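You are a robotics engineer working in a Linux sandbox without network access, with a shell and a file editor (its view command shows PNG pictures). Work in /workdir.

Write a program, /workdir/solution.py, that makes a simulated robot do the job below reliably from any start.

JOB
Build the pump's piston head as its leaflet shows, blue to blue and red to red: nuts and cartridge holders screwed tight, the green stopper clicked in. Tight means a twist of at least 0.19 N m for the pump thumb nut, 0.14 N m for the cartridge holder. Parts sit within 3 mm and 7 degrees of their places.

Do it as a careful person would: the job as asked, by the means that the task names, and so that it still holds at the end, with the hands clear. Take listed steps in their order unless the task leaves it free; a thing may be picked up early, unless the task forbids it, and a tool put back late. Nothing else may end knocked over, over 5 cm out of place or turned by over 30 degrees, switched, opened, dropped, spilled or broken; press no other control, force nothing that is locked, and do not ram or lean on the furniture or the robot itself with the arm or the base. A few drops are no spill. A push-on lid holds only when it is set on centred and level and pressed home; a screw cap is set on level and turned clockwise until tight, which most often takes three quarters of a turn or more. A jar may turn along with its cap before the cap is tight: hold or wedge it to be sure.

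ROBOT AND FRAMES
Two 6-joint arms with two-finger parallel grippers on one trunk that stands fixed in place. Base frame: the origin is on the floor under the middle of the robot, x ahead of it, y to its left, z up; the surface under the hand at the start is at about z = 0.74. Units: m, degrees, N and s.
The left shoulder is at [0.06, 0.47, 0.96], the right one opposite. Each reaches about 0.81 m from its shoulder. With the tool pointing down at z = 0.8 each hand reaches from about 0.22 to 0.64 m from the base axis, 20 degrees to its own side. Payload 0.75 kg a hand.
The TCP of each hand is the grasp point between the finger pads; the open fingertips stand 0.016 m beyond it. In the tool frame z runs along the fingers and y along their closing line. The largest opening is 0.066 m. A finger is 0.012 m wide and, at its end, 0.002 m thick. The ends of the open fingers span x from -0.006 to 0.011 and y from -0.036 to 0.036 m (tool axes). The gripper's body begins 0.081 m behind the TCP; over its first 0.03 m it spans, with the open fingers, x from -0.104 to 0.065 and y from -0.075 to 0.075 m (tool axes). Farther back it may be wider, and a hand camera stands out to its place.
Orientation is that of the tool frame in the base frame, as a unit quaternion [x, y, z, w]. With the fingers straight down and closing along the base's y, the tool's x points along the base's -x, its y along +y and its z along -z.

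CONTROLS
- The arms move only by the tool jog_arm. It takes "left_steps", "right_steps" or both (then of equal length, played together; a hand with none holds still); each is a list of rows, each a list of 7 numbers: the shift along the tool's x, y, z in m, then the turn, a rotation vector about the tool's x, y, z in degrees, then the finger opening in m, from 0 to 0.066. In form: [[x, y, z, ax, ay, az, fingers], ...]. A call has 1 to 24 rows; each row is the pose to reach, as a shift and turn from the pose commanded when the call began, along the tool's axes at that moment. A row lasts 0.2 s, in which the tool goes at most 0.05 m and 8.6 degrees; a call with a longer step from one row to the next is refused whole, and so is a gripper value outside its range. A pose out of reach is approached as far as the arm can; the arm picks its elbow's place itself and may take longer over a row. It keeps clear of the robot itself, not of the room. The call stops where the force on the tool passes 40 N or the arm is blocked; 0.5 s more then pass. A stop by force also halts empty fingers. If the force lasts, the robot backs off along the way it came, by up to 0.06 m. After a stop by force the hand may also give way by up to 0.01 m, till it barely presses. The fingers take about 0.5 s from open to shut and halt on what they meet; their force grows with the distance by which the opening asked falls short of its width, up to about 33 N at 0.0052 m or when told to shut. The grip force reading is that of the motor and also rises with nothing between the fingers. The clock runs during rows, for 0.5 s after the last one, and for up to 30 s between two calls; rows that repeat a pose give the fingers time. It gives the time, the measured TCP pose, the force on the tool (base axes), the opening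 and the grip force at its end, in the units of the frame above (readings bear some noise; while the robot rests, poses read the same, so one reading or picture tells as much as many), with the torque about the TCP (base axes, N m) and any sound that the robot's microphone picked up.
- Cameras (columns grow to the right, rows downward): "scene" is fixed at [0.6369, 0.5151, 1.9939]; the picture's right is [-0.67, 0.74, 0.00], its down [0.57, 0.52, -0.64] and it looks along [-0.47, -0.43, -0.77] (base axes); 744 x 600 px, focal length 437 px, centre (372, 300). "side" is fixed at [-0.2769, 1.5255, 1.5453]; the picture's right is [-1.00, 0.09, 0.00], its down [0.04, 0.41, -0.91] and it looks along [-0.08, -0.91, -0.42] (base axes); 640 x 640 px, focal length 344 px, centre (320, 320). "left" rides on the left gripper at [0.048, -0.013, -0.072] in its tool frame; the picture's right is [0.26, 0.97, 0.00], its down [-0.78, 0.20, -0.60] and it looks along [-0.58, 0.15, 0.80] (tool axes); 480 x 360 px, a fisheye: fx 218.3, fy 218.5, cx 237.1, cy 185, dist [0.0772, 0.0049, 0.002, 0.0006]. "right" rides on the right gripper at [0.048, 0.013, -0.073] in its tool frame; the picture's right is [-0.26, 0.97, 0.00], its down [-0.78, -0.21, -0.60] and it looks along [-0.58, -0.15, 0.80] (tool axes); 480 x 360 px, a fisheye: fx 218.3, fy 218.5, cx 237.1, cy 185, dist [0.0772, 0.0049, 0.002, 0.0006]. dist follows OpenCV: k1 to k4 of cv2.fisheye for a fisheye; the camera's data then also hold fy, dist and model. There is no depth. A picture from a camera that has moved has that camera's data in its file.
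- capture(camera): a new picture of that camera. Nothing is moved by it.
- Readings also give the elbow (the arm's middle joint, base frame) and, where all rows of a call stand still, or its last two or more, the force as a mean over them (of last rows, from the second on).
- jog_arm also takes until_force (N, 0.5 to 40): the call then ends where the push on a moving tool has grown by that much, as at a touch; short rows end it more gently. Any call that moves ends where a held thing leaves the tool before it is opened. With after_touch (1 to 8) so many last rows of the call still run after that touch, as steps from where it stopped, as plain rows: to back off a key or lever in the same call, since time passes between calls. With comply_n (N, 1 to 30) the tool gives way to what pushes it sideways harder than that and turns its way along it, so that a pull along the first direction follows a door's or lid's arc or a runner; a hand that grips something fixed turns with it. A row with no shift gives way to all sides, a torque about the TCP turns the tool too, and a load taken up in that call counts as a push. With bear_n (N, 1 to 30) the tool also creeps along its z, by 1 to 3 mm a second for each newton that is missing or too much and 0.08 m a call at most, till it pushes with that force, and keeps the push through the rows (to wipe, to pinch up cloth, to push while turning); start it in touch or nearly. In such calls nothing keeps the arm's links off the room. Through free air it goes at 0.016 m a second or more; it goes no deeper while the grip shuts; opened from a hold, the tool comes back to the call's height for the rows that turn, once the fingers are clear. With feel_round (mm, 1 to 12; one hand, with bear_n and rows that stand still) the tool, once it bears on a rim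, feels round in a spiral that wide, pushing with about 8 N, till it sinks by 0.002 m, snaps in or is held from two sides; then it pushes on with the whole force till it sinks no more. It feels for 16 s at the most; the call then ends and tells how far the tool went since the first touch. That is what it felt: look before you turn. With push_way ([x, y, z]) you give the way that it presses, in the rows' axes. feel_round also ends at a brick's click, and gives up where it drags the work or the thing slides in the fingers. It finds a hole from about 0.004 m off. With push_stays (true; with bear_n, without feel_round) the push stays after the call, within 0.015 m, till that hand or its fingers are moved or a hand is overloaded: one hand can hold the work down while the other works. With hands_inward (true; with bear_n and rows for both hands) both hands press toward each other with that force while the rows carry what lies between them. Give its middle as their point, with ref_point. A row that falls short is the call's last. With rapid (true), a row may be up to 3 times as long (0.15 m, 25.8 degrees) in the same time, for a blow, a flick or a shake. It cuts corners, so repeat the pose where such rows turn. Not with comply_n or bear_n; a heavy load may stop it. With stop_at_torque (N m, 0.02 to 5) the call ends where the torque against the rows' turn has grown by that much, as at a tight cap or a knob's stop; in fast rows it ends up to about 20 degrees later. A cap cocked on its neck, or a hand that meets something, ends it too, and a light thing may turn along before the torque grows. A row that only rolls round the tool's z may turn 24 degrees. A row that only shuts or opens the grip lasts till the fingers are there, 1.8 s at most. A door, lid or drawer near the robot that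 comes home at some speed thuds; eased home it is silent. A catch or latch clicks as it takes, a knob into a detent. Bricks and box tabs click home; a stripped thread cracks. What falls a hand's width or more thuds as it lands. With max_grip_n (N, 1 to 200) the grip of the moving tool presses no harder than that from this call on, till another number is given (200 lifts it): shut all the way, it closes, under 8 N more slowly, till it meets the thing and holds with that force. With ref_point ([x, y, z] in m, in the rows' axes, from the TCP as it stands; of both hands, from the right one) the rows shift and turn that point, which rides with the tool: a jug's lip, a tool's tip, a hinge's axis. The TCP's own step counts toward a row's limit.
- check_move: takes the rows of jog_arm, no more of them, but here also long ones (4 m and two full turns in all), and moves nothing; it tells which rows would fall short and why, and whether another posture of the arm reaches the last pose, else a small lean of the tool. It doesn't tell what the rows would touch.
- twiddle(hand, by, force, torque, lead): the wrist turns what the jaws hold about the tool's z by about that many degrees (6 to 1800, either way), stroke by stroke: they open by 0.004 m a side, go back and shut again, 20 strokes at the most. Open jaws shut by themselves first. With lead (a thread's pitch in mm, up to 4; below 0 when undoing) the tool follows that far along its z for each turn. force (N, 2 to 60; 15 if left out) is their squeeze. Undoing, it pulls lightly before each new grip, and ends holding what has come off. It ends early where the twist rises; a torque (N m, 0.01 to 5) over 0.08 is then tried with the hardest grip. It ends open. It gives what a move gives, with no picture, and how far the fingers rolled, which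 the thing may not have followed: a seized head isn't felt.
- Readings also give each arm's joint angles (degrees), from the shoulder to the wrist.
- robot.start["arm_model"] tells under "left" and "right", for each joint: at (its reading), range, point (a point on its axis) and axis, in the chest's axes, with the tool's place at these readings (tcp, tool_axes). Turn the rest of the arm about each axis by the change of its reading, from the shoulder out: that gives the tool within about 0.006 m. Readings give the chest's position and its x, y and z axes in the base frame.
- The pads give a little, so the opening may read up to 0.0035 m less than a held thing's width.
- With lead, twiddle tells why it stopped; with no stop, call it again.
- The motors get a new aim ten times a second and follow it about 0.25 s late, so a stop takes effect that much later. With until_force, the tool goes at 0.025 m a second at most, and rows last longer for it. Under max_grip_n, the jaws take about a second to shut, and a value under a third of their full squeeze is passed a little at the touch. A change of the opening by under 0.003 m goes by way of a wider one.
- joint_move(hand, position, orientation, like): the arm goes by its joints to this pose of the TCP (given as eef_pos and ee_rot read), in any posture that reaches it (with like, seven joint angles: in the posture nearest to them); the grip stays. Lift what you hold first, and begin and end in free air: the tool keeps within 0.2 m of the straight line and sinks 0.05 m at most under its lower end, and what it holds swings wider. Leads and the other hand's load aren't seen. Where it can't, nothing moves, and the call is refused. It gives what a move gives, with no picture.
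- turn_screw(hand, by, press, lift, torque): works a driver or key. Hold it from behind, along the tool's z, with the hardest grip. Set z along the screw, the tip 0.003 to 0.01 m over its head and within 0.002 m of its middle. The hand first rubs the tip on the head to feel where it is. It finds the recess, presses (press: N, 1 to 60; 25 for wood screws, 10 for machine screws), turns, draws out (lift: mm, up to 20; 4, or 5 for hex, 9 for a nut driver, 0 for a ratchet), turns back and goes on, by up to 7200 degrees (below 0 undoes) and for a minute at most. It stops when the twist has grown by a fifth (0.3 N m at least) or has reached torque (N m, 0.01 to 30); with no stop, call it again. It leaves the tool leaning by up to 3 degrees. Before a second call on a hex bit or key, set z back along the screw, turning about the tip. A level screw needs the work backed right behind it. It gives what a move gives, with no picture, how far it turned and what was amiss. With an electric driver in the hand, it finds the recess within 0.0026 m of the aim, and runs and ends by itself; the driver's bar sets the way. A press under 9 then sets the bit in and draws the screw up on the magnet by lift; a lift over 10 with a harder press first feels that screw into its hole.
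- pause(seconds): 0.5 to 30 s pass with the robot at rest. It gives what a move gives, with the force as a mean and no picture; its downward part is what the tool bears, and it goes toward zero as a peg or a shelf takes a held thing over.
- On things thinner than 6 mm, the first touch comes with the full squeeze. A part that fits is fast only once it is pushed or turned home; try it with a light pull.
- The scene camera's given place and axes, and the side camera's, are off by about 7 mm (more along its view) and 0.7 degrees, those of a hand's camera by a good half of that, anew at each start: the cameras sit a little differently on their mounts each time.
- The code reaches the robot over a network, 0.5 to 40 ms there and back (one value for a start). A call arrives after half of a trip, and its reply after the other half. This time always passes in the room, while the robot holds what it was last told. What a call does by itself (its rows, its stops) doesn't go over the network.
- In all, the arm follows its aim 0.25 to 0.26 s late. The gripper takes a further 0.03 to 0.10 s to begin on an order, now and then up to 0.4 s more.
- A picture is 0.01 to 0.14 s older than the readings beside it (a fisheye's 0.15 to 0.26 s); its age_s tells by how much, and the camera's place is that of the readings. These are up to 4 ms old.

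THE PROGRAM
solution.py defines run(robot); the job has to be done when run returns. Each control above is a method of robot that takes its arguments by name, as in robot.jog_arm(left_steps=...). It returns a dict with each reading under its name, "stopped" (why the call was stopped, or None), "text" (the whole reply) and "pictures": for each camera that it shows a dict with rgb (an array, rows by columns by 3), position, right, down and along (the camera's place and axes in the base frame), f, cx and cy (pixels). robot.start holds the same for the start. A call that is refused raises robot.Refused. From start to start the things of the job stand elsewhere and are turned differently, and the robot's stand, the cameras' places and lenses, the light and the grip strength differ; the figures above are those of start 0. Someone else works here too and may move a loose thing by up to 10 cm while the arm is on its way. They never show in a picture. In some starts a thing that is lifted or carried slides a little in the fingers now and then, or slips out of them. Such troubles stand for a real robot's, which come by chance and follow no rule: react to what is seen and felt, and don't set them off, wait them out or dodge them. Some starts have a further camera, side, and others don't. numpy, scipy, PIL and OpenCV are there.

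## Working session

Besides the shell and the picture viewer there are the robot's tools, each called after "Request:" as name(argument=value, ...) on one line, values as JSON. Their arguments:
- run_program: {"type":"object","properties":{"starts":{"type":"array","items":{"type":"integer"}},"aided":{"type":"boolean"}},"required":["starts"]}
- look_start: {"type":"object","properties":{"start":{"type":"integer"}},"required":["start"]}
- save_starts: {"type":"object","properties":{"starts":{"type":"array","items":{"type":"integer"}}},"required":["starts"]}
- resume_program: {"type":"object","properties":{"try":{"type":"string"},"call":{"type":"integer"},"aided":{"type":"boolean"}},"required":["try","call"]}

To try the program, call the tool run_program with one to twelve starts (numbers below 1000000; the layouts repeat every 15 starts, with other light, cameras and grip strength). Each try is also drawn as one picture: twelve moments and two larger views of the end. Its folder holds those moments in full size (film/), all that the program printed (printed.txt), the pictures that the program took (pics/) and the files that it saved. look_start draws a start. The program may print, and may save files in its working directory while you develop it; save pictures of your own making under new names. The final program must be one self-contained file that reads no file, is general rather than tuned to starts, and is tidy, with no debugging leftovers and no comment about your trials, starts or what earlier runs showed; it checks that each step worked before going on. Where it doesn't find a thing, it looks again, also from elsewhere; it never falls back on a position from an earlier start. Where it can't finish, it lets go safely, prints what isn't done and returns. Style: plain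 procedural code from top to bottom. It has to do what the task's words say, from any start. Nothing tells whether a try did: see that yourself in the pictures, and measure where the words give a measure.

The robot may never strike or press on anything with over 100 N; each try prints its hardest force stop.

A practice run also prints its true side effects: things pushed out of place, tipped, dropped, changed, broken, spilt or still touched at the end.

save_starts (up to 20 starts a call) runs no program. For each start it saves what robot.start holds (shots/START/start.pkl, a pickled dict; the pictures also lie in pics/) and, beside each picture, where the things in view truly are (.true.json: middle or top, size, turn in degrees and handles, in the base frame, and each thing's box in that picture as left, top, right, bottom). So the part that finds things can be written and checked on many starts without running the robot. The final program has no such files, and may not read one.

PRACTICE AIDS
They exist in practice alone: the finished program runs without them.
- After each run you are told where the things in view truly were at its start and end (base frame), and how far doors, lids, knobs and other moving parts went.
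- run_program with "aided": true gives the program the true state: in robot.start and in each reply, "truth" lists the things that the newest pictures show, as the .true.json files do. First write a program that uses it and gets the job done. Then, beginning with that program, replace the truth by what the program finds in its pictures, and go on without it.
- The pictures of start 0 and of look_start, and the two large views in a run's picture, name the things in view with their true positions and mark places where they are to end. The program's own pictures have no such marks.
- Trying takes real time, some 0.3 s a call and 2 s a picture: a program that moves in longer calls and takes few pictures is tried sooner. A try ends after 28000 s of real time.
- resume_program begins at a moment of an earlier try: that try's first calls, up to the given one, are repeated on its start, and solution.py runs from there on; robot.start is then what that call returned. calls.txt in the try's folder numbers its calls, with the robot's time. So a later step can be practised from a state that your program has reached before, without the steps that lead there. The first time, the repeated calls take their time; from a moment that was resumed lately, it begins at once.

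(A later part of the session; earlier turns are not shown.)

```bash
cd /workdir && ls && wc -l src/*.py *.py && cat build.py && cat src/10_maths.py src/20_shapes.py src/22_kit.py
```

```text
base1.py
build.py
cams.pkl
cheat.py
dev.py
dims.json
e1.py
e2.py
e3.py
fake.py
id1.py
id2.py
id3.py
id4.py
kin0.py
m0.py
m1.py
m2.py
m3.py
m4.py
mont.py
pics
runs
shots
sn.py
solution.py
src
start0
v
   134 src/10_maths.py
    59 src/20_shapes.py
    54 src/22_kit.py
   194 src/30_arms.py
   178 src/40_edges.py
    74 src/45_looking.py
   170 src/60_planning.py
    62 base1.py
     4 build.py
    28 cheat.py
    37 dev.py
    93 e1.py
    17 e2.py
    18 e3.py
    26 fake.py
    12 id1.py
    16 id2.py
    28 id3.py
    10 id4.py
    32 kin0.py
    29 m0.py
    16 m1.py
    60 m2.py
   106 m3.py
    16 m4.py
    22 mont.py
    13 sn.py
  1050 solution.py
  2558 total
import sys,glob
s='\n'.join(open(f).read().rstrip('\n')+'\n' for f in sorted(glob.glob('/workdir/src/*.py')))
for f in sys.argv[1:]: s+='\n\n'+open(f).read()
compile(s,'solution.py','exec'); open('/workdir/solution.py','w').write(s); print(len(s.splitlines()),'lines')
"""Builds the pump's piston head in the leaflet's order.

The hand cameras locate themselves on the kit tray's edges, which also teaches each arm where it
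truly is. Every part is found, gripped with the lean that its place needs, lined up in the views
of both hands, set in and checked before the next one is fetched. Units are metres and radians,
except where a name or a comment says millimetres or degrees.
"""
import itertools
from types import SimpleNamespace

import cv2
import numpy as np
from scipy.linalg import block_diag
from scipy.spatial.transform import Rotation

DEG = np.pi / 180
MM = 0.001
UP = np.array([0.0, 0.0, 1.0])
HANDS = ("left", "right")
OTHER = {"left": "right", "right": "left"}
SIDE = {"left": 1, "right": -1}

# What is known of the robot and of the things on the table; run() fills it in.
cell = SimpleNamespace()


class Trouble(Exception):
    """A step did not work out."""


# ---------------------------------------------------------------- poses

def rot_x(a):
    c, s = np.cos(a), np.sin(a)
    return np.array([[1, 0, 0], [0, c, -s], [0, s, c]])


def rot_y(a):
    c, s = np.cos(a), np.sin(a)
    return np.array([[c, 0, s], [0, 1, 0], [-s, 0, c]])


def rot_z(a):
    c, s = np.cos(a), np.sin(a)
    return np.array([[c, -s, 0], [s, c, 0], [0, 0, 1]])


def turn_matrix(vector):
    return cv2.Rodrigues(np.array(vector, float))[0]


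def turn_vector(matrix):
    return Rotation.from_matrix(matrix).as_rotvec()


def pose(position=(0, 0, 0), axes=np.eye(3)):
    T = np.eye(4)
    T[:3, :3], T[:3, 3] = axes, position
    return T


def inverse(T):
    return pose(-T[:3, 3] @ T[:3, :3], T[:3, :3].T)


def carried(T, points):
    """Points of the frame T, given in the frame that T stands in."""
    return np.asarray(points) @ T[:3, :3].T + T[:3, 3]


def within(T, points):
    """Points as the frame T sees them."""
    return (np.asarray(points) - T[:3, 3]) @ T[:3, :3]


def shifted(T, shift):
    return pose(T[:3, 3] + shift, T[:3, :3])


def moved(T, step):
    """T shifted by step[:3] and turned about its own origin by the vector step[3:]."""
    return pose(T[:3, 3] + step[:3], turn_matrix(step[3:]) @ T[:3, :3])


def step_between(start, end):
    return np.r_[end[:3, 3] - start[:3, 3], turn_vector(end[:3, :3] @ start[:3, :3].T)]


def swung(T, centre, angle):
    """T turned about the vertical through centre."""
    return pose(centre, rot_z(angle)) @ shifted(T, -np.asarray(centre))


def heading(vector):
    return np.arctan2(vector[1], vector[0])


def wrapped(angle):
    return (angle + np.pi) % (2 * np.pi) - np.pi


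def tilt(T):
    return np.arccos(np.clip(T[2, 2], -1, 1))


def length(vectors):
    return np.linalg.norm(vectors, axis=-1)


def unit(vectors):
    return vectors / (length(vectors)[..., None] + 1e-12)


def spread(mm, degrees):
    """Covariance of a pose step from its standard deviations."""
    return np.diag(np.r_[np.broadcast_to(mm, 3) * MM, np.broadcast_to(degrees, 3) * DEG] ** 2)


def respread(axes, covariance):
    """A covariance given along these axes, in the frame that they stand in."""
    both = np.kron(np.eye(2), axes)
    return both @ covariance @ both.T



def spread_at(covariance, offset):
    """The covariance of a pose step, for a point that rides along at this offset."""
    lever = np.eye(6)
    lever[:3, 3:] = np.cross(np.eye(3), offset).T
    return lever @ covariance @ lever.T


def without(things, *unwanted):
    return [thing for thing in things if not any(thing is other for other in unwanted)]

# ---------------------------------------------------------------- shapes

def shape(boxes=(), lathes=(), rings=(), lines=(), outline=(), filling=()):
    """Edges and solids of a thing, from millimetres.

    boxes: x0, x1, y0, y1, z0, z1; outline: hollow boxes of which only the contour shows; filling: boxes
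    without edges; lathes: x, y and a profile of (radius, z); rings: centre, radius, axis; lines: two ends.
    """
    edges, cones = [], []

    def add(points, ways, faces=np.zeros(6)):
        n = len(points)
        edges.append(np.c_[points, np.broadcast_to(ways, (n, 3)), np.tile(faces, (n, 1)), np.full(n, len(edges))])

    def add_line(a, b, faces=np.zeros(6)):
        size = length(b - a)
        n = max(2, int(size / np.clip(size / 100, 0.8 * MM, 3 * MM)))
        add(a + np.outer((np.arange(n) + 1) / (n + 1), b - a), unit(b - a), faces)

    def add_ring(centre, radius, axis):
        angles = np.linspace(0, 2 * np.pi, max(12, int(7 * radius / MM)), endpoint=False)[:, None]
        a, b = np.eye(3)[(axis + 1) % 3], np.eye(3)[(axis + 2) % 3]
        add(centre + radius * (np.cos(angles) * a + np.sin(angles) * b), np.cos(angles) * b - np.sin(angles) * a)

    def centred(box):
        low, high = np.reshape(box, (3, 2)).T * MM
        return (low + high) / 2, (high - low) / 2

    for index, (centre, half) in enumerate(map(centred, [*boxes, *outline])):
        for axis, i, j in itertools.product(range(3), (-1, 1), (-1, 1)):
            along, a, b = np.eye(3)[axis], i * np.eye(3)[(axis + 1) % 3], j * np.eye(3)[(axis + 2) % 3]
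            add_line(centre + (a + b - along) * half, centre + (a + b + along) * half,
                     np.r_[a, b] * (index >= len(boxes)))
    for x, y, profile in lathes:
        for (r0, z0), (r1, z1) in zip(profile, profile[1:]):
            if z1 > z0:
                cones.append(np.array([x, y, z0, z1, r0, r1]) * MM)
    for centre, radius, axis in rings:
        add_ring(np.array(centre) * MM, radius * MM, axis)
    for a, b in lines:
        add_line(np.array(a) * MM, np.array(b) * MM)
    solids = [centred(box) for box in [*boxes, *filling]]
    return SimpleNamespace(edges=np.vstack([np.zeros((0, 13)), *edges]), boxes=np.reshape(solids, (-1, 6)),
                           cones=np.reshape(cones, (-1, 6)))


def turned(profile, rings):
    """The shape of a round part from its profile and its visible rings, both as (radius, z)."""
    return shape(lathes=[(0, 0, profile)], rings=[((0, 0, z), radius, 2) for radius, z in rings])


def collar(radius, height, hole):
    return turned([(radius, 0), (radius, height)], [(radius, 0), (radius, height), (hole, height)])


def mirrored(*rings):
    return [((x, side * y, z), radius, axis) for (x, y, z), radius, axis in rings for side in (-1, 1)]


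# ---------------------------------------------------------------- the kit

# The tray's frame stands on its floor under the middle of the drive block; y points to the blue side.
TRAY_FLOOR, TABLE_TOP = 0.746, 0.740
TRAY_LOW, TRAY_HIGH = np.array([-210, -349.5]) * MM, np.array([108.7, 349.5]) * MM
TRAY = shape(
    boxes=[(-25.1, 25.1, -78, 78, 12, 49.4), (-80.6, -49.3, 234.4, 315.6, 0, 17.5),
           (-78.5, -51.3, -243.3, -166.3, 0, 11.2), (-75.2, -54.4, -300.1, -279.4, 0, 9.1)],
    outline=[(-51.3, 51.3, -91.8, 91.8, 0, 15), (-210, 108.7, -349.5, 349.5, -6, 2.4)],
    filling=[(-52, 52, -92, 92, 0, 13), (-210, 108.7, -349.5, 349.5, -6, 0), (-210, -205, -349.5, 349.5, -6, 2.4),
             (104, 108.7, -349.5, 349.5, -6, 2.4), (-210, 108.7, -349.5, -345, -6, 2.4),
             (-210, 108.7, 345, 349.5, -6, 2.4)],
    lathes=[(0, y, [(2.85, 49.4), (2.85, 124), (1, 127)]) for y in (-63, 63)],
    rings=mirrored(((0, 25, 49.4), 7.9, 2), ((-41.1, 25, 15), 7.8, 2))
    + [((-64.9, -229.8, 11.2), 6.2, 2), ((-64.9, -179.8, 11.2), 6.2, 2), ((-64.8, -289.7, 9.1), 3.1, 2)],
    lines=[((-189, -60, 0.3), (-189, 60, 0.3))] + [((-206, y, 0.3), (-189, y, 0.3)) for y in (-60, 60)])
TABLE = shape(filling=[(-2000, 2000, -2000, 2000, -200, -6)])
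TRUNK = SimpleNamespace(T=np.eye(4), shape=shape(filling=[(-200, 186, -650, 650, 700, 840)]))

PISTON = turned([(7.85, 0), (7.85, 25.5), (3.95, 25.5), (3.95, 66), (2.5, 68)], [(7.85, 0), (7.85, 25.5), (3.2, 67.5)])
CARTRIDGE = turned([(6, 0), (6, 28), (4.5, 28), (4.5, 32)], [(6, 0), (6, 28), (4.5, 32)])
STOPPER = turned([(2.9, 0), (2.9, 6), (5, 6), (5, 38), (7.5, 38), (7.5, 60)], [(2.9, 0), (7.5, 38), (7.5, 60)])
HOUSING = shape(boxes=[(-25.1, 25.1, -78, 78, 0, 29.7)],
                rings=mirrored(((0, 25, 29.7), 4.1, 2), ((0, 63, 29.7), 3.1, 2)))
HEAD = shape(boxes=[(-25.1, 25.1, -78, 78, 0, 33.5)], lathes=[(0, y, [(8, 33.5), (8, 41.5)]) for y in (-25, 25)],
             rings=[((0, 0, 33.5), 2.9, 2)] + mirrored(((0, 63, 33.5), 2.9, 2), ((0, 25, 41.2), 5.8, 2),
                                                      ((-18.5, 25, 33.5), 3.9, 2), ((-25.1, 25, 17.6), 6.3, 0)))


def kind(form, width, height, grips, seats, seat_z, entry_z, long=0):
    """A kind of part, from millimetres.

    grips: (height, width) where the fingertips may hold it; seats: y of its places on the tray;
    seat_z: height of its foot when it is home; entry_z: the same where it first meets its guide.
    """
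    return SimpleNamespace(shape=form, radius=width / 2 * MM, height=height * MM, grips=np.array(grips) * MM,
                           seats=np.array(seats) * MM, seat_z=seat_z * MM, entry_z=entry_z * MM, long=long * MM)


# In the leaflet's order.
KINDS = {
    "piston": kind(PISTON, 16, 68, [(50, 8)], (25, -25), 28, 49.4),
    "guide bush": kind(collar(12, 12, 4.2), 24, 12, [(6, 24)], (25, -25), 53.7, 96),
    "wash seal": kind(collar(10, 9, 4.2), 20, 9, [(4.5, 20)], (25, -25), 65.7, 96),
    "wash housing": kind(HOUSING, 50, 30, [(15, 50)], (0,), 49.4, 127, long=156),
    "piston seal": kind(collar(10, 9, 4.2), 20, 9, [(4.5, 20)], (25, -25), 79.4, 96),
    "pump head": kind(HEAD, 50, 42, [(18, 50)], (0,), 80, 127, long=156),
    "thumb nut": kind(collar(12.7, 17, 3), 26, 17, [(9, 26)], (63, -63), 114, 127),
    "inlet cartridge": kind(CARTRIDGE, 12, 32, [(21, 12)], (25,), 100, 122),
    "outlet cartridge": kind(CARTRIDGE, 12, 32, [(21, 12)], (-25,), 100, 122),
    "cartridge holder": kind(collar(12.7, 38, 2), 26, 38, [(24, 26)], (25, -25), 113.4, 146),
    "stopper": kind(STOPPER, 15, 60, [(48, 15)], (0,), 90, 114),
}
```

```bash
cd /workdir && cat src/30_arms.py
```

```text
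# ---------------------------------------------------------------- the arms

UPPER_ARM, FOREARM, HAND = np.array([0.05955, 0, 0.3]), 0.3, 0.1997
JOINT_SIGNS = {"left": np.array([-1, 1, 1, -1, 1, -1]), "right": np.ones(6)}
JOINT_LOW = np.array([-85, -45, 35, -110, 14, -168]) * DEG
JOINT_HIGH = np.array([85, 68, 150, 110, 122, 168]) * DEG
# Per joint, how far it moves the fingertips for each radian, roughly.
LEVERS = np.array([0.6, 0.6, 0.4, 0.2, 0.2, 0.06])
WIDEST = 0.066


def chain(arm, q):
    """The tool's pose at these joint angles, with the joints' axes and origins."""
    waist = rot_z(q[0])
    elbow = arm.shoulder + waist @ rot_y(q[1]) @ UPPER_ARM
    forearm = waist @ rot_y(q[1] + q[2] - np.pi / 2) @ rot_x(q[3])
    wrist = elbow + FOREARM * forearm[:, 0]
    hand = forearm @ rot_y(q[4])
    axes = np.array([UP, waist[:, 1], waist[:, 1], forearm[:, 0], forearm[:, 1], hand[:, 0]])
    origins = np.array([arm.shoulder, arm.shoulder, elbow, wrist, wrist, wrist])
    return pose(wrist + HAND * hand[:, 0], hand @ rot_x(q[5]) @ rot_y(np.pi / 2)), axes, origins


def jacobian(arm, q):
    T, axes, origins = chain(arm, q)
    return np.vstack([np.cross(axes, T[:3, 3] - origins).T, axes.T])


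def posture(arm, T):
    """Joint angles, elbow up, for one tool pose or an array of them."""
    wrist = T[..., :3, 3] - HAND * T[..., :3, 2] - arm.shoulder
    upper, kink = length(UPPER_ARM), np.arctan2(UPPER_ARM[0], UPPER_ARM[2])
    bend = np.arccos(np.clip((length(wrist) ** 2 - upper ** 2 - FOREARM ** 2) / (2 * upper * FOREARM), -1, 1))
    waist = np.arctan2(wrist[..., 1], wrist[..., 0])
    shoulder = (np.arctan2(length(wrist[..., :2]), wrist[..., 2]) - kink
                - np.arctan2(FOREARM * np.sin(bend), upper + FOREARM * np.cos(bend)))
    angles = np.stack([waist, shoulder + bend + kink - np.pi / 2], -1)
    forearm = Rotation.from_euler("ZY", angles.reshape(-1, 2)).as_matrix().reshape(T[..., :3, :3].shape)
    rest = np.swapaxes(forearm, -1, -2) @ T[..., :3, :3] @ rot_y(-np.pi / 2)
    return np.stack([waist, shoulder, bend + kink, np.arctan2(rest[..., 1, 0], -rest[..., 2, 0]),
                     np.arccos(np.clip(rest[..., 0, 0], -1, 1)), np.arctan2(rest[..., 0, 1], rest[..., 0, 2])], -1)


def leeway(q):
    """How far a posture stays from the nearest joint limit; negative where it is out of reach."""
    return np.minimum(q - JOINT_LOW, JOINT_HIGH - q).min(-1)


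def take_readings(reply):
    """Stores a reply's readings. The joint angles are refined by the tool's pose, which reads finer."""
    cell.reply = reply
    for hand, arm in cell.arms.items():
        q = np.delete(reply[hand + "_joint angles"], 2) * JOINT_SIGNS[hand] * DEG
        read = pose(reply[hand + "_eef_pos"], Rotation.from_quat(reply[hand + "_ee_rot"]).as_matrix())
        slope = jacobian(arm, q)
        weighted = slope.T @ np.linalg.inv(spread(0.05, 0.1))
        arm.q = q + np.linalg.solve(weighted @ slope + np.eye(6) / (0.03 * DEG) ** 2,
                                    weighted @ step_between(chain(arm, q)[0], read))
        arm.opening = reply[hand + "_grip_width"]


def error_terms(arm, q):
    """The ways in which the true tool pose departs from the read one, each scaled by its likely size."""
    T, slope = chain(arm, q)[0], jacobian(arm, q)
    return np.hstack([np.sqrt(spread(2.5, 0.4)), np.kron(np.eye(2), T[:3, :3]) @ np.sqrt(spread(1.2, 1.0)),
                      np.sqrt(spread(0, 1.8)) @ slope, 0.15 * DEG * slope])


def pose_error(arm, q):
    """The step from the read to the true tool pose and its covariance, as the camera's fixes tell."""
    fixes = sorted(arm.fixes, key=lambda fix: length(fix.q - q))[:25]
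    postures = np.array([q] + [fix.q for fix in fixes])
    terms = np.vstack([error_terms(arm, q)] + [fix.terms for fix in fixes])
    joint = terms @ terms.T + np.kron(np.exp(-length(postures[:, None] - postures) / (60 * DEG)), spread(1.0, 0.5))
    if not fixes:
        return np.zeros(6), joint
    gain = np.linalg.solve(joint[6:, 6:] + block_diag(*[fix.spread for fix in fixes]), joint[6:, :6]).T
    return gain @ np.concatenate([fix.error for fix in fixes]), joint[:6, :6] - gain @ joint[6:, :6]


def tool_pose(arm):
    """Where the tool truly is."""
    return moved(chain(arm, arm.q)[0], pose_error(arm, arm.q)[0])


def motor_angles(arm, T):
    """The joint readings at which the tool truly stands at T."""
    return posture(arm, moved(T, -pose_error(arm, posture(arm, T))[0]))


def joint_lag(arm, q, way):
    """How far each joint rests from its aim after moving this way (-1 to 1), by sag and friction."""
    _, _, origins = chain(arm, q)
    reach = length(origins[2:4, :2] - arm.shoulder[:2]) * (np.sign(q[1] + 0.196), 1)
    load = reach @ (7.6, 12.5) + 0.2
    sag = np.array([0, 0.19 * load, 0.36, 0, 0.1, 0]) * DEG
    friction = np.array([0.19, 0.54 + 0.09 * load, 0.46, 0.22, 0.27, 0.25]) * DEG
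    return sag - way * friction + (1 - way) / 2 * arm.lags[0] + (1 + way) / 2 * arm.lags[1]


def send(arm, aims, openings=None, **options):
    """Sends joint aims as rows, dividing the steps that are too long for one row."""
    rows, last = [], arm.aim
    stride = 3 if options.get("rapid") else 1
    for aim, opening in zip(aims, np.broadcast_to(arm.asked if openings is None else openings, len(aims))):
        step = step_between(chain(arm, last)[0], chain(arm, aim)[0])
        count = 1 + int(max(length(step[:3]) / 0.047, length(step[3:]) / (8.2 * DEG)) / stride)
        rows += [(last + (aim - last) * (i + 1) / count, float(np.clip(opening, 0, WIDEST))) for i in range(count)]
        last = aim
    for first in range(0, len(rows), 24):
        start, steps = inverse(chain(arm, arm.aim)[0]), []
        for arm.aim, arm.asked in rows[first:first + 24]:
            T = start @ chain(arm, arm.aim)[0]
            steps.append([*T[:3, 3].tolist(), *(turn_vector(T[:3, :3]) / DEG).tolist(), arm.asked])
        take_readings(cell.robot.jog_arm(**{arm.hand + "_steps": steps}, **options))
        if cell.reply["stopped"]:
            arm.way = np.zeros(6)
            arm.aim = arm.q - joint_lag(arm, arm.q, arm.way)
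            raise Trouble(f"the {arm.hand} arm was stopped: {cell.reply['stopped']}")


def leading_aims(arm, start, postures):
    """Aims that lead the joints from start through these postures, ahead of their friction."""
    aims = []
    for last, q in zip([start, *postures], postures):
        arm.way = np.clip(arm.way + (q - last) * LEVERS / (0.4 * MM), -1, 1)
        aims.append(q - joint_lag(arm, q, arm.way))
    return aims


def follow(arm, postures, free=True):
    """Takes the arm through these postures. Where a move in free air ends tells more of the joints' lags."""
    run = (postures[-1] - [arm.q, *postures][-2]) * LEVERS
    aims = leading_aims(arm, arm.q, postures)
    send(arm, aims + aims[-1:])
    if free:
        miss = np.clip(arm.q - postures[-1], -0.4 * DEG, 0.4 * DEG) * (np.abs(run) > 0.8 * MM)
        arm.lags += 0.25 * miss * np.array([arm.way < 0, arm.way > 0])


def glide(arm, goal, pace=0.02, free=True):
    """Moves the tool straight to a true pose, by pace in each row and slower at the end."""
    start = chain(arm, arm.q)[0]
    step = step_between(start, chain(arm, motor_angles(arm, goal))[0])
    count = 2 + int(max(length(step[:3]) / pace, length(step[3:]) / (6 * DEG)))
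    shares = 1 - (1 - np.arange(1, count + 1) / count) ** 1.4
    follow(arm, [posture(arm, moved(start, share * step)) for share in shares], free)


def steer(arm, frame, goal, press=0.0):
    """One fine step that takes a frame riding on the tool to the place and heading of goal.

    Waist and elbow stay held by their friction, the shoulder only lowers, by press more than needed,
    and the wrist, whose joints stick least, does the rest.
    """
    T = tool_pose(arm) @ frame
    _, axes, origins = chain(arm, arm.q)
    slope = np.vstack([np.cross(axes, T[:3, 3] - origins).T, axes.T])[[0, 1, 5, 2]]
    miss, turn = step_between(T, goal)[[0, 1, 5, 2]], np.zeros(6)
    turn[1] = max(np.linalg.solve(slope[:, [1, 3, 4, 5]], miss)[0], 0)
    turn[3:] = np.clip(np.linalg.solve(slope[:3, 3:], (miss - slope @ turn)[:3]), -4 * DEG, 4 * DEG)
    arm.way = np.r_[0, 1, 0, np.clip(turn[3:] / (0.12 * DEG), -0.7, 0.7)]
    aim = arm.q + turn - joint_lag(arm, arm.q, arm.way)
    aim[1] -= press / slope[3, 1]
    stuck = (arm.aim + 0.6 * turn - aim) * turn > 0
    aim[3:] = np.where(stuck, arm.aim + 0.6 * turn, aim)[3:]
    send(arm, [0.25 * arm.aim + 0.75 * aim, aim])


def sink(arm, depth, pace=0.005):
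    """Lowers the aim straight down by depth from where the tool stands, pressing where it is held up."""
    start = chain(arm, arm.q)[0]
    follow(arm, [posture(arm, shifted(start, -down * UP))
                 for down in np.linspace(0, depth, 2 + int(abs(depth) / pace))[1:]], free=False)


def relax(arm):
    """Takes all push out of the joints."""
    arm.way = np.zeros(6)
    send(arm, [arm.q - joint_lag(arm, arm.q, arm.way)])


def set_grip(arm, opening, force=200, rows=3):
    send(arm, [arm.aim] * rows, opening, max_grip_n=force)


def restate(arm, q):
    """Moves by the joints to a posture in free air, after which the robot's aim is known exactly."""
    aim = q - joint_lag(arm, q, np.zeros(6))
    T = chain(arm, aim)[0]
    take_readings(cell.robot.joint_move(hand=arm.hand, position=T[:3, 3].tolist(),
                                        orientation=Rotation.from_matrix(T[:3, :3]).as_quat().tolist()))
    arm.aim, arm.way = aim, np.zeros(6)
```

```bash
cd /workdir && cat src/40_edges.py src/45_looking.py
```

```text
# ---------------------------------------------------------------- fitting shapes to pictures

def project(view, points):
    """Pixels at which a fisheye view shows points."""
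    local = within(view.C, points)
    radius = np.hypot(local[..., 0], local[..., 1]) + 1e-12
    angle = np.arctan2(radius, local[..., 2])
    bent = angle * np.polyval([*view.dist[::-1], 1], np.minimum(angle, 1.6) ** 2)
    return view.centre + view.focal * local[..., :2] * (bent / radius)[..., None]


def sight(view, pixels):
    """Directions in which a view looks at pixels."""
    flat = (np.asarray(pixels, float) - view.centre) / view.focal
    angles = np.linspace(0, 1.6, 400)
    angle = np.interp(length(flat), angles * np.polyval([*view.dist[::-1], 1], angles ** 2), angles)[..., None]
    return np.concatenate([unit(flat) * np.sin(angle), np.cos(angle)], -1) @ view.C[:3, :3].T


def sample(image, pixels):
    """Bilinear samples at a table of pixels; zero outside the picture."""
    pixels = np.asarray(pixels, np.float32)
    return cv2.remap(image, pixels[..., 0], pixels[..., 1], cv2.INTER_LINEAR)


def hidden(eye, points, bodies, shrink=0.4 * MM):
    """Tells for each point whether a body stands between it and the eye."""
    covered = np.zeros(len(points), bool)
    for body in bodies:
        start = within(body.T, eye)
        ray = within(body.T, points) - start + 1e-12
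        for box in body.shape.boxes:
            a, b = (box[:3] - box[3:] + shrink - start) / ray, (box[:3] + box[3:] - shrink - start) / ray
            covered |= np.maximum(np.minimum(a, b).max(1), 0) < np.minimum(np.maximum(a, b).min(1), 1)
        flat = ray[:, 0] ** 2 + ray[:, 1] ** 2
        for x, y, z0, z1, r0, r1 in body.shape.cones:
            offset = start[:2] - (x, y)
            middle = -(ray[:, :2] @ offset) / flat
            half = np.sqrt(np.maximum(middle ** 2 - (offset @ offset - (min(r0, r1) - shrink) ** 2) / flat, 0))
            a, b = (z0 + shrink - start[2]) / ray[:, 2], (z1 - shrink - start[2]) / ray[:, 2]
            covered |= (np.maximum(np.maximum(middle - half, np.minimum(a, b)), 0)
                        < np.minimum(np.minimum(middle + half, np.maximum(a, b)), 1))
    return covered


def contours(body, eye):
    """Points, directions and numbers of the edges that a body turns to the eye."""
    local = within(body.T, eye)
    edges = body.shape.edges
    towards = local - edges[:, :3]
    edges = edges[~(((towards * edges[:, 6:9]).sum(1) > 0) & ((towards * edges[:, 9:12]).sum(1) > 0))]
    points, ways, numbers = [edges[:, :3]], [edges[:, 3:6]], [edges[:, 12]]
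    for index, (x, y, z0, z1, r0, r1) in enumerate(body.shape.cones):
        ratio = (r0 + (r1 - r0) * (local[2] - z0) / (z1 - z0)) / length(local[:2] - (x, y))
        for side in (-1, 1) if abs(ratio) < 0.9 else ():
            angle = heading(local[:2] - (x, y)) + side * np.arccos(ratio)
            a, b = (np.array([x + r * np.cos(angle), y + r * np.sin(angle), z]) for r, z in ((r0, z0), (r1, z1)))
            n = max(2, int((z1 - z0) / MM))
            points.append(a + np.outer((np.arange(n) + 0.5) / n, b - a))
            ways.append(np.tile(unit(b - a), (n, 1)))
            numbers.append(np.full(n, 500 + 2 * index + (side > 0)))
    return carried(body.T, np.vstack(points)), np.vstack(ways) @ body.T[:3, :3].T, np.concatenate(numbers)


def visible_edges(view, bodies, blockers, spacing):
    """Edge points of the bodies that the view shows, about spacing pixels apart."""
    eye = view.C[:3, 3]
    found = [contours(body, eye) for body in bodies]
    points, ways = np.vstack([f[0] for f in found]), np.vstack([f[1] for f in found])
    numbers = np.concatenate([f[2] + 1000 * i for i, f in enumerate(found)])
    pixels = project(view, points)
    run = np.cumsum(np.minimum(length(np.diff(pixels, axis=0, prepend=pixels[:1])), spacing)) // spacing
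    keep = np.flatnonzero((np.diff(run, prepend=-1) > 0) & (sample(view.clear, pixels[None])[0] > 0.99))
    keep = keep[~hidden(eye, points[keep], bodies)]
    keep = keep[~hidden(eye, points[keep], blockers, -0.3 * MM)]
    return points[keep], ways[keep], numbers[keep]


def edge_responses(view, points, ways, reach):
    """How sharply the picture changes across each edge point, in half-pixel steps out to reach."""
    pixels = project(view, points)
    along = unit(project(view, points + 1e-4 * ways) - pixels)
    across = along[:, ::-1] * (1, -1)
    line = pixels[:, None] + np.arange(-2 * reach - 1, 2 * reach + 2)[:, None] / 2 * across[:, None]
    profile = sum(sample(view.image, line + shift * along[:, None]) for shift in (-1.2, 0, 1.2)) / 3
    response = length(profile[:, 2:] - profile[:, :-2]) / view.grain
    return pixels, across, response, sample(view.clear, line[:, 1:-1]) > 0.5


def edge_peaks(response, clear, reach):
    """Offsets and merits of the strongest few edges along each line."""
    before, here, after = response[:, :-2], response[:, 1:-1], response[:, 2:]
    strength = np.where((here > before) & (here >= after) & clear[:, 1:-1], here, 0)
    offset = (np.arange(here.shape[1]) + 1 + 0.5 * (after - before) / np.maximum(2 * here - before - after, 1e-6)) / 2
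    best = np.argsort(-strength, axis=1)[:, :2 + reach // 3]
    strength = np.take_along_axis(strength, best, 1)
    merit = strength ** 2 / (strength ** 2 + 4) * (strength > 1) * (strength / (strength[:, :1] + 1e-6)) ** 0.35
    return np.clip(np.take_along_axis(offset, best, 1) - reach, -reach, reach), merit


def register(sets, centre, mean, covariance, reach):
    """The small rigid step about centre that lays edge points onto the edges in their pictures.

    sets holds (view, points, directions). Several guesses drawn from the prior are refined together
    and the best one is kept. Gives the step, its covariance and each point's merit.
    """
    slopes, offsets, merits = [], [], []
    for view, points, ways in sets:
        pixels, across, response, clear = edge_responses(view, points, ways, reach)
        slope = np.stack([((project(view, points + 1e-5 * e) - pixels) * across).sum(1) / 1e-5 for e in np.eye(3)], 1)
        slopes.append(np.c_[slope, np.cross(points - centre, slope)])
        offset, merit = edge_peaks(response, clear, reach)
        offsets.append(offset)
        merits.append(merit)
    root = np.linalg.cholesky(covariance)
    slope, merit = np.vstack(slopes), np.vstack(merits).astype(np.float32)
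    offset = (np.vstack(offsets) - (slope @ mean)[:, None]).astype(np.float32)
    slope = slope @ root
    outer = (slope[:, :, None] * slope[:, None, :]).reshape(-1, 36)
    # Neighbouring points share their errors, so many points count for less than their number.
    trust = 1 / (0.25 + len(slope) / 250)
    guesses = np.linalg.solve(root, -mean)[None]
    widths = [1.5, 1.0, 0.7, 0.7]
    if reach > 4:
        guesses = np.vstack([guesses, np.random.default_rng(0).normal(size=(10 * reach, 6))])
        widths = [reach / 5 + 1, reach / 6 + 1, reach / 10 + 1, 1.5] + widths
    rows = np.arange(len(slope))
    for width in widths:
        miss = offset - (guesses @ slope.T).astype(np.float32)[:, :, None]
        fits = merit * np.exp(np.float32(-0.5 / width ** 2) * miss ** 2)
        weight, aim = fits.max(2), offset[rows, fits.argmax(2)]
        order = np.argsort(0.5 * (guesses ** 2).sum(1) - trust * weight.sum(1))[:max(4, len(guesses) // 2)]
        weight, aim = weight[order], aim[order]
        normal = trust * (weight @ outer).reshape(-1, 6, 6) + np.eye(6)
        guesses = np.linalg.solve(normal, trust * ((weight * aim) @ slope)[:, :, None])[:, :, 0]
    return mean + root @ guesses[0], root @ np.linalg.inv(normal[0]) @ root.T, weight[0]


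def fit_camera(view, landmarks, blockers, covariance, reaches=(8, 3)):
    """Corrects view.C so that the landmarks fit the picture. Sets view.spread and view.match."""
    prior = view.C
    view.spread, view.match, view.support = covariance, 0.0, 0.0
    for reach in reaches:
        points, ways, _ = visible_edges(view, landmarks, blockers, 3 if reach < 5 else 6)
        if len(points) < 15:
            return
        step, view.spread, merit = register([(view, points, ways)], view.C[:3, 3], step_between(prior, view.C),
                                            covariance, reach)
        view.C = moved(view.C, -step)
        view.match, view.support = merit.mean(), merit.sum()


def fit_body(views, form, prior, covariance, blockers, reaches=(8, 3)):
    """Where a shape stands, from views that are located. Gives its pose, spread and match."""
    body = SimpleNamespace(shape=form, T=prior, spread=covariance, match=0.0, support=0.0)
    for reach in reaches:
        sets = [(view, *visible_edges(view, [body], blockers, 1.5 if reach < 5 else 2.5)[:2]) for view in views]
        sets = [each for each in sets if len(each[1]) > 5]
        if not sets:
            break
        step, body.spread, merit = register(sets, body.T[:3, 3], step_between(body.T, prior), covariance, reach)
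        body.T, body.match, body.support = moved(body.T, step), merit.mean(), merit.sum()
    return body


def develop(picture, camera):
    """A view: the smoothed picture with its lens, its grain and the camera's pose."""
    rgb = picture["rgb"].astype(np.float32)
    view = SimpleNamespace(C=camera, focal=np.array([picture["f"], picture["fy"]]), dist=np.array(picture["dist"]),
                           centre=np.array([picture["cx"], picture["cy"]]), image=cv2.GaussianBlur(rgb, (0, 0), 0.6))
    rows, columns = np.indices(rgb.shape[:2])
    inside = length((np.dstack([columns, rows]) - view.centre) / view.focal) < 1.13
    inside[:2], inside[-2:], inside[:, :2], inside[:, -2:] = False, False, False, False
    view.clear = inside.astype(np.float32)
    view.grain = 1.0 + 0.7 * np.median(length(np.diff(view.image[40:-40:3, 60:-60], axis=1)))
    return view


# ---------------------------------------------------------------- looking

# One finger in the tool's frame, in millimetres, with y counted from its pad: sharp edges and two hulls.
FINGER_EDGES = np.array([[(6.65, 0.08, 15.76), (-1.41, 0, 15.58)], [(-1.41, 0, 15.58), (-22.96, 5.94, -44.49)],
                         [(7.98, 1.83, 16.96), (15.18, 16.98, -18.49)], [(2.11, 1.89, -2.36), (-15.93, 6.86, -52.57)],
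                         [(2.11, 1.89, -2.36), (10.35, 6.14, -43.96)]])
FINGER_HULLS = [np.array([(7, 0, 16), (-2, 0, 16), (8.5, 2.5, 16), (-2, 2.5, 16), (18.5, 5.5, -38), (18.5, 26, -38),
                          (-25, 6, -48), (-25, 26, -40)]),
                np.array([(x, y, z) for y in (6, 26.5) for x, z in
                          ((18, -37), (25.5, -45), (27, -51), (24, -57), (19, -82), (-20, -82), (-26, -50))])]


def drawn_mount(hand):
    """The camera's pose in the tool's frame by the drawing."""
    side = SIDE[hand]
    axes = np.array([(0.256 * side, 0.9666, 0), (-0.7754, 0.2053 * side, -0.5972), (-0.5772, 0.153 * side, 0.8021)])
    return pose((0.0483, -0.0122 * side, -0.0729), Rotation.from_matrix(axes.T).as_matrix())


def fit_mount(arm, pictures):
    """Finds how the camera sits on the hand from pictures of its wide open fingers."""
    lines = [(edge + (0, WIDEST / 2 / MM, 0)) * (1, side, 1) for edge in FINGER_EDGES for side in (-1, 1)]
    fingers = SimpleNamespace(T=np.eye(4), shape=shape(lines=lines))
    arm.mount = drawn_mount(arm.hand)
    views = [develop(picture, arm.mount) for picture in pictures]
    for reach in (28, 8, 3, 3):
        for view in views:
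            view.C = arm.mount
        sets = [(view, *visible_edges(view, [fingers], [], 5)[:2]) for view in views]
        step = register(sets, arm.mount[:3, 3], step_between(drawn_mount(arm.hand), arm.mount), spread(3, 0.3), reach)[0]
        arm.mount = moved(arm.mount, -step)


def hand_view(arm, picture):
    """A view of a hand's picture with the fingers masked, placed where the arm is taken to be."""
    view = develop(picture, arm.mount)
    fingers = np.zeros(view.clear.shape, np.uint8)
    for hull, side in itertools.product(FINGER_HULLS, (-1, 1)):
        corners = (hull * MM + (0, arm.opening / 2, 0)) * (1, side, 1)
        points = np.vstack([(corners[:, None] * share + corners * (1 - share)).reshape(-1, 3) for share in (0.25, 0.5)])
        cv2.fillConvexPoly(fingers, cv2.convexHull(project(view, points).round().astype(np.int32)), 1)
    view.clear *= 1 - cv2.dilate(fingers, np.ones((5, 5), np.uint8))
    error, doubt = pose_error(arm, arm.q)
    tool = moved(chain(arm, arm.q)[0], error)
    view.arm, view.q, view.C = arm, arm.q, tool @ arm.mount
    view.spread = spread_at(doubt + spread(0.35, 0.15), view.C[:3, 3] - tool[:3, 3])
    return view


def locate(view, reaches=None):
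    """Fits a view to the tray and the parts fitted so far. A good fit becomes a fix for its arm."""
    arm, prior, doubt = view.arm, view.C, view.spread
    if reaches is None:
        reaches = (24, 8, 3) if doubt[3:, 3:].trace() > (1.5 * DEG) ** 2 else (8, 3)
    landmarks = [cell.tray] + [part for part in cell.parts if part.fitted and part.kind.long]
    fit_camera(view, landmarks, without(cell.parts, *landmarks), 2 * doubt, reaches)
    view.located = view.match > 0.45 and view.support > 25
    if not view.located:
        view.C, view.spread = prior, doubt
        return
    tool = view.C @ inverse(arm.mount)
    arm.fixes.append(SimpleNamespace(q=view.q, terms=error_terms(arm, view.q),
                                     error=step_between(chain(arm, view.q)[0], tool),
                                     spread=spread_at(view.spread, tool[:3, 3] - view.C[:3, 3]) + spread(0.15, 0.08)))


def look(arm):
    """Takes a picture with a hand's camera and locates it."""
    view = hand_view(arm, cell.robot.capture(camera=arm.hand)["pictures"][arm.hand])
    if arm.load:
        arm.load.T = tool_pose(arm) @ arm.hold
    locate(view)
    return view
```

```bash
cd /workdir && cat src/60_planning.py
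```

```text
# ---------------------------------------------------------------- planning

# The middle of the fingertips' edge, where a part is pinched, in the tool's frame.
TIP = np.array([2.6, 0, 15]) * MM


def hand_balls(opening):
    """Balls (x, y, z, radius) that fill the gripper, in the tool's frame."""
    balls = [(53, -12, -86, 15), (53, 12, -86, 15), (-85, 0, -110, 30), (-50, 0, -108, 28)]
    balls += [(0, 0, z, 42) for z in (-135, -170, -205)]
    balls += [(x, y, -98, 19) for x in (-15, 15) for y in (-60, -40, -20, 0, 20, 40, 60)]
    levels = (-82, -51, -38, 16)
    for z in (14.8, 12.5, 9.5, 6, 1.5, -4, -11, -19, -28, -38, -50, -62, -74):
        back, front = np.interp(z, levels, (-20, -26, -22, -2)), np.interp(z, levels, (19, 27, 19, 7.5))
        inner, outer = np.interp(z, levels, (6, 6, 5.5, 0)), np.interp(z, levels, (26.5, 26.5, 26, 2))
        half = (outer - inner) / 2
        balls += [(x, side * (opening / 2 / MM + inner + half), z, 1.1 * half)
                  for x in np.linspace(back + half, front - half, 4) for side in (-1, 1)]
    return np.array(balls) * MM


def part_balls(kind):
    """Balls that cover a part, in its own frame."""
    radius = min(kind.radius, 0.02)
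    ends = max(kind.long / 2 - radius, 0)
    return np.array([(x, y, z, 1.2 * radius) for x in {radius - kind.radius, kind.radius - radius}
                     for y in np.unique(np.linspace(-ends, ends, 7))
                     for z in np.linspace(0, kind.height, 3 + int(kind.height / radius))[1:-1]])


def placed_balls(poses, balls):
    """Balls of a frame, for each of its poses."""
    centres = balls[:, :3] @ np.swapaxes(poses[..., :3, :3], -1, -2) + poses[..., None, :3, 3]
    return np.concatenate([centres, np.broadcast_to(balls[:, 3:], (*centres.shape[:-1], 1))], -1)


def gaps(balls, bodies, far=0.03):
    """Each ball's distance from the nearest body, up to far."""
    flat = balls.reshape(-1, 4)
    gap = np.full(len(flat), far)
    for body in bodies:
        boxes, cones = body.shape.boxes, body.shape.cones
        radii = cones[:, 4:].max(1)
        centres = np.vstack([boxes[:, :3], np.c_[cones[:, :2], cones[:, 2:4].mean(1)]])
        halves = np.vstack([boxes[:, 3:], np.c_[radii, radii, (cones[:, 3] - cones[:, 2]) / 2]])
        local = within(body.T, flat[:, :3])
        near = np.flatnonzero(((local + flat[:, 3:] + far > (centres - halves).min(0))
                               & (local - flat[:, 3:] - far < (centres + halves).max(0))).all(1))
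        for index, (centre, half) in enumerate(zip(centres, halves)):
            offset = np.abs(local[near] - centre)
            beyond = offset - half if index < len(boxes) else np.c_[length(offset[:, :2]), offset[:, 2]] - half[1:]
            distance = length(np.maximum(beyond, 0)) + np.minimum(beyond.max(1), 0)
            gap[near] = np.minimum(gap[near], distance - flat[near, 3])
    return gap.reshape(balls.shape[:-1])


def obstacles(*ignored):
    return [TRUNK, cell.table, cell.tray, cell.leaflet] + without(cell.parts, *ignored)


def hand_axes(azimuth, lean):
    """Tool axes with the fingers pointing down, leaning towards azimuth and closing level."""
    return rot_z(azimuth) @ rot_y(np.pi - lean)


def joint_line(arm, start, end):
    """Postures from start to end, close enough for a row each."""
    poses = [chain(arm, start + share * (end - start))[0] for share in np.linspace(0, 1, 7)]
    steps = np.array([step_between(a, b) for a, b in zip(poses, poses[1:])])
    count = 1 + int(6 * max(length(steps[:, :3]).max() / 0.04, length(steps[:, 3:]).max() / (7.5 * DEG)))
    return [start + (end - start) * (i + 1) / count for i in range(count)]


def raised(arm, q, rise):
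    """The posture with the tool higher by rise, drawn in where the arm would not reach."""
    T = shifted(chain(arm, q)[0], rise * UP)
    wrist = T[:3, 3] - HAND * T[:3, 2] - arm.shoulder
    excess = max(length(wrist[:2]) - np.sqrt(max(0.59 ** 2 - wrist[2] ** 2, 0.04)), 0)
    return np.clip(posture(arm, shifted(T, -excess * unit(wrist * (1, 1, 0)))), JOINT_LOW, JOINT_HIGH)


def route_gaps(arm, route):
    """The room round the hand and its load at and between the postures of a route."""
    balls = hand_balls(arm.opening)
    if arm.load:
        balls = np.vstack([balls, placed_balls(arm.hold, part_balls(arm.load.kind))])
    fine = [a + share * (b - a) for a, b in zip(route, route[1:]) for share in (0, 1 / 3, 2 / 3)] + route[-1:]
    poses = np.array([chain(arm, q)[0] for q in fine])
    return gaps(placed_balls(poses, balls), obstacles(arm.load)).min(1)


def travel(arm, goal):
    """Takes the hand to a true pose by the lowest route that keeps clear of everything."""
    start, end = arm.q, motor_angles(arm, goal)
    levels = [chain(arm, q)[0][2, 3] for q in (start, end)]
    best, least = None, np.inf
    for top in (0, max(levels), *(max(levels) + np.array([0.03, 0.06, 0.1, 0.14, 0.19]))):
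        corners = [start] + [raised(arm, q, top - z) for q, z in zip((start, end), levels) if top > z + 0.005] + [end]
        route = [start] + [q for a, b in zip(corners, corners[1:]) for q in joint_line(arm, a, b)]
        room = route_gaps(arm, route)
        steps = np.arange(len(room)) * 1.5 * MM
        wanted = np.minimum(np.minimum(room[0] + steps, room[-1] + steps[::-1]) - 3 * MM, 0.022)
        lack = (wanted - room).max()
        if lack < least - MM:
            best, least = route, lack
        if lack <= 0:
            break
    follow(arm, best[1:-1] + [0.7 * best[-1] + 0.3 * best[-2], best[-1]])


def park(arm):
    """Takes a hand up and out to its own side."""
    side = SIDE[arm.hand]
    travel(arm, pose((0.36, 0.52 * side, 0.98), hand_axes(10 * DEG * side, 10 * DEG)))


def grip_pose(azimuth, lean, height):
    """The tool in a part's frame when it pinches the part's axis at this height."""
    axes = hand_axes(azimuth, lean)
    return pose(height * UP - axes @ TIP, axes)


def grip_table(kind):
    """All grips on a kind of part, by height, lean and azimuth."""
    leans = np.arange(-45 if kind.long else 0, 66, 5) * DEG
    azimuths = np.array([-90, 90]) * DEG if kind.long else np.arange(-180, 180, 10) * DEG
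    return np.array([[[grip_pose(azimuth, lean, height) for azimuth in azimuths] for lean in leans]
                     for height, _ in kind.grips])


def stance_costs(arm, tools, opening, rise, bodies):
    """How awkward each tool pose is; infinite where it, or the pose higher by rise, can't be taken."""
    costs = np.full(tools.shape[:-2], np.inf)
    q = posture(arm, tools)
    if leeway(q).max() < -5 * DEG:
        return costs
    error = pose_error(arm, q.reshape(-1, 6)[np.argmin(np.abs(q[..., 3]) + np.abs(q[..., 5]) - 5 * leeway(q))])[0]
    read = tools.copy()
    read[..., :3, :3], read[..., :3, 3] = turn_matrix(-error[3:]) @ tools[..., :3, :3], tools[..., :3, 3] - error[:3]
    q = posture(arm, read)
    spare = np.minimum(leeway(q), leeway(posture(arm, pose(rise * UP) @ read)))
    usable = spare > 0
    balls = hand_balls(opening)
    room = gaps(placed_balls(tools[usable], balls), bodies) / (1 + length(balls[:, :3] - TIP) / 0.07)
    costs[usable] = (np.where(room.min(1, initial=1) > 0, np.exp(-np.abs(room) / (1.3 * MM)).sum(1), np.inf)
                     + 2 * np.exp(-spare[usable] / (4 * DEG)) + 0.3 * q[usable, 3] ** 2 + 0.15 * q[usable, 5] ** 2)
    return costs


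def grip_costs(arm, part, T, rise, slack):
    """The cost of each grip in the table, with the part at T and the jaws wider than it by slack."""
    return np.array([stance_costs(arm, T @ grips, min(width + slack, WIDEST), rise, obstacles(part))
                     for grips, (_, width) in zip(part.kind.table, part.kind.grips)])


def plan_carry(part, targets, rise):
    """The cheapest arm and grip that take a part to one of the target poses in one go, or None."""
    table, best = part.kind.table, None
    for arm in cell.arms.values():
        taking = grip_costs(arm, part, part.T, 0.035, 0.014) + 4 * (1 + table[..., 2, 2])
        for target in targets if np.isfinite(taking).any() else ():
            leaving = grip_costs(arm, part, target, rise, 0.008)
            total = taking + (leaving if part.kind.long else leaving.min(2, keepdims=True))
            level, lean, first = np.unravel_index(total.argmin(), total.shape)
            last = first if part.kind.long else leaving[level, lean].argmin()
            if total.min() < (best.cost if best else np.inf):
                best = SimpleNamespace(cost=total.min(), arm=arm, width=part.kind.grips[level, 1], target=target,
                                       taking=table[level, lean, first], leaving=table[level, lean, last])
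    return best
```

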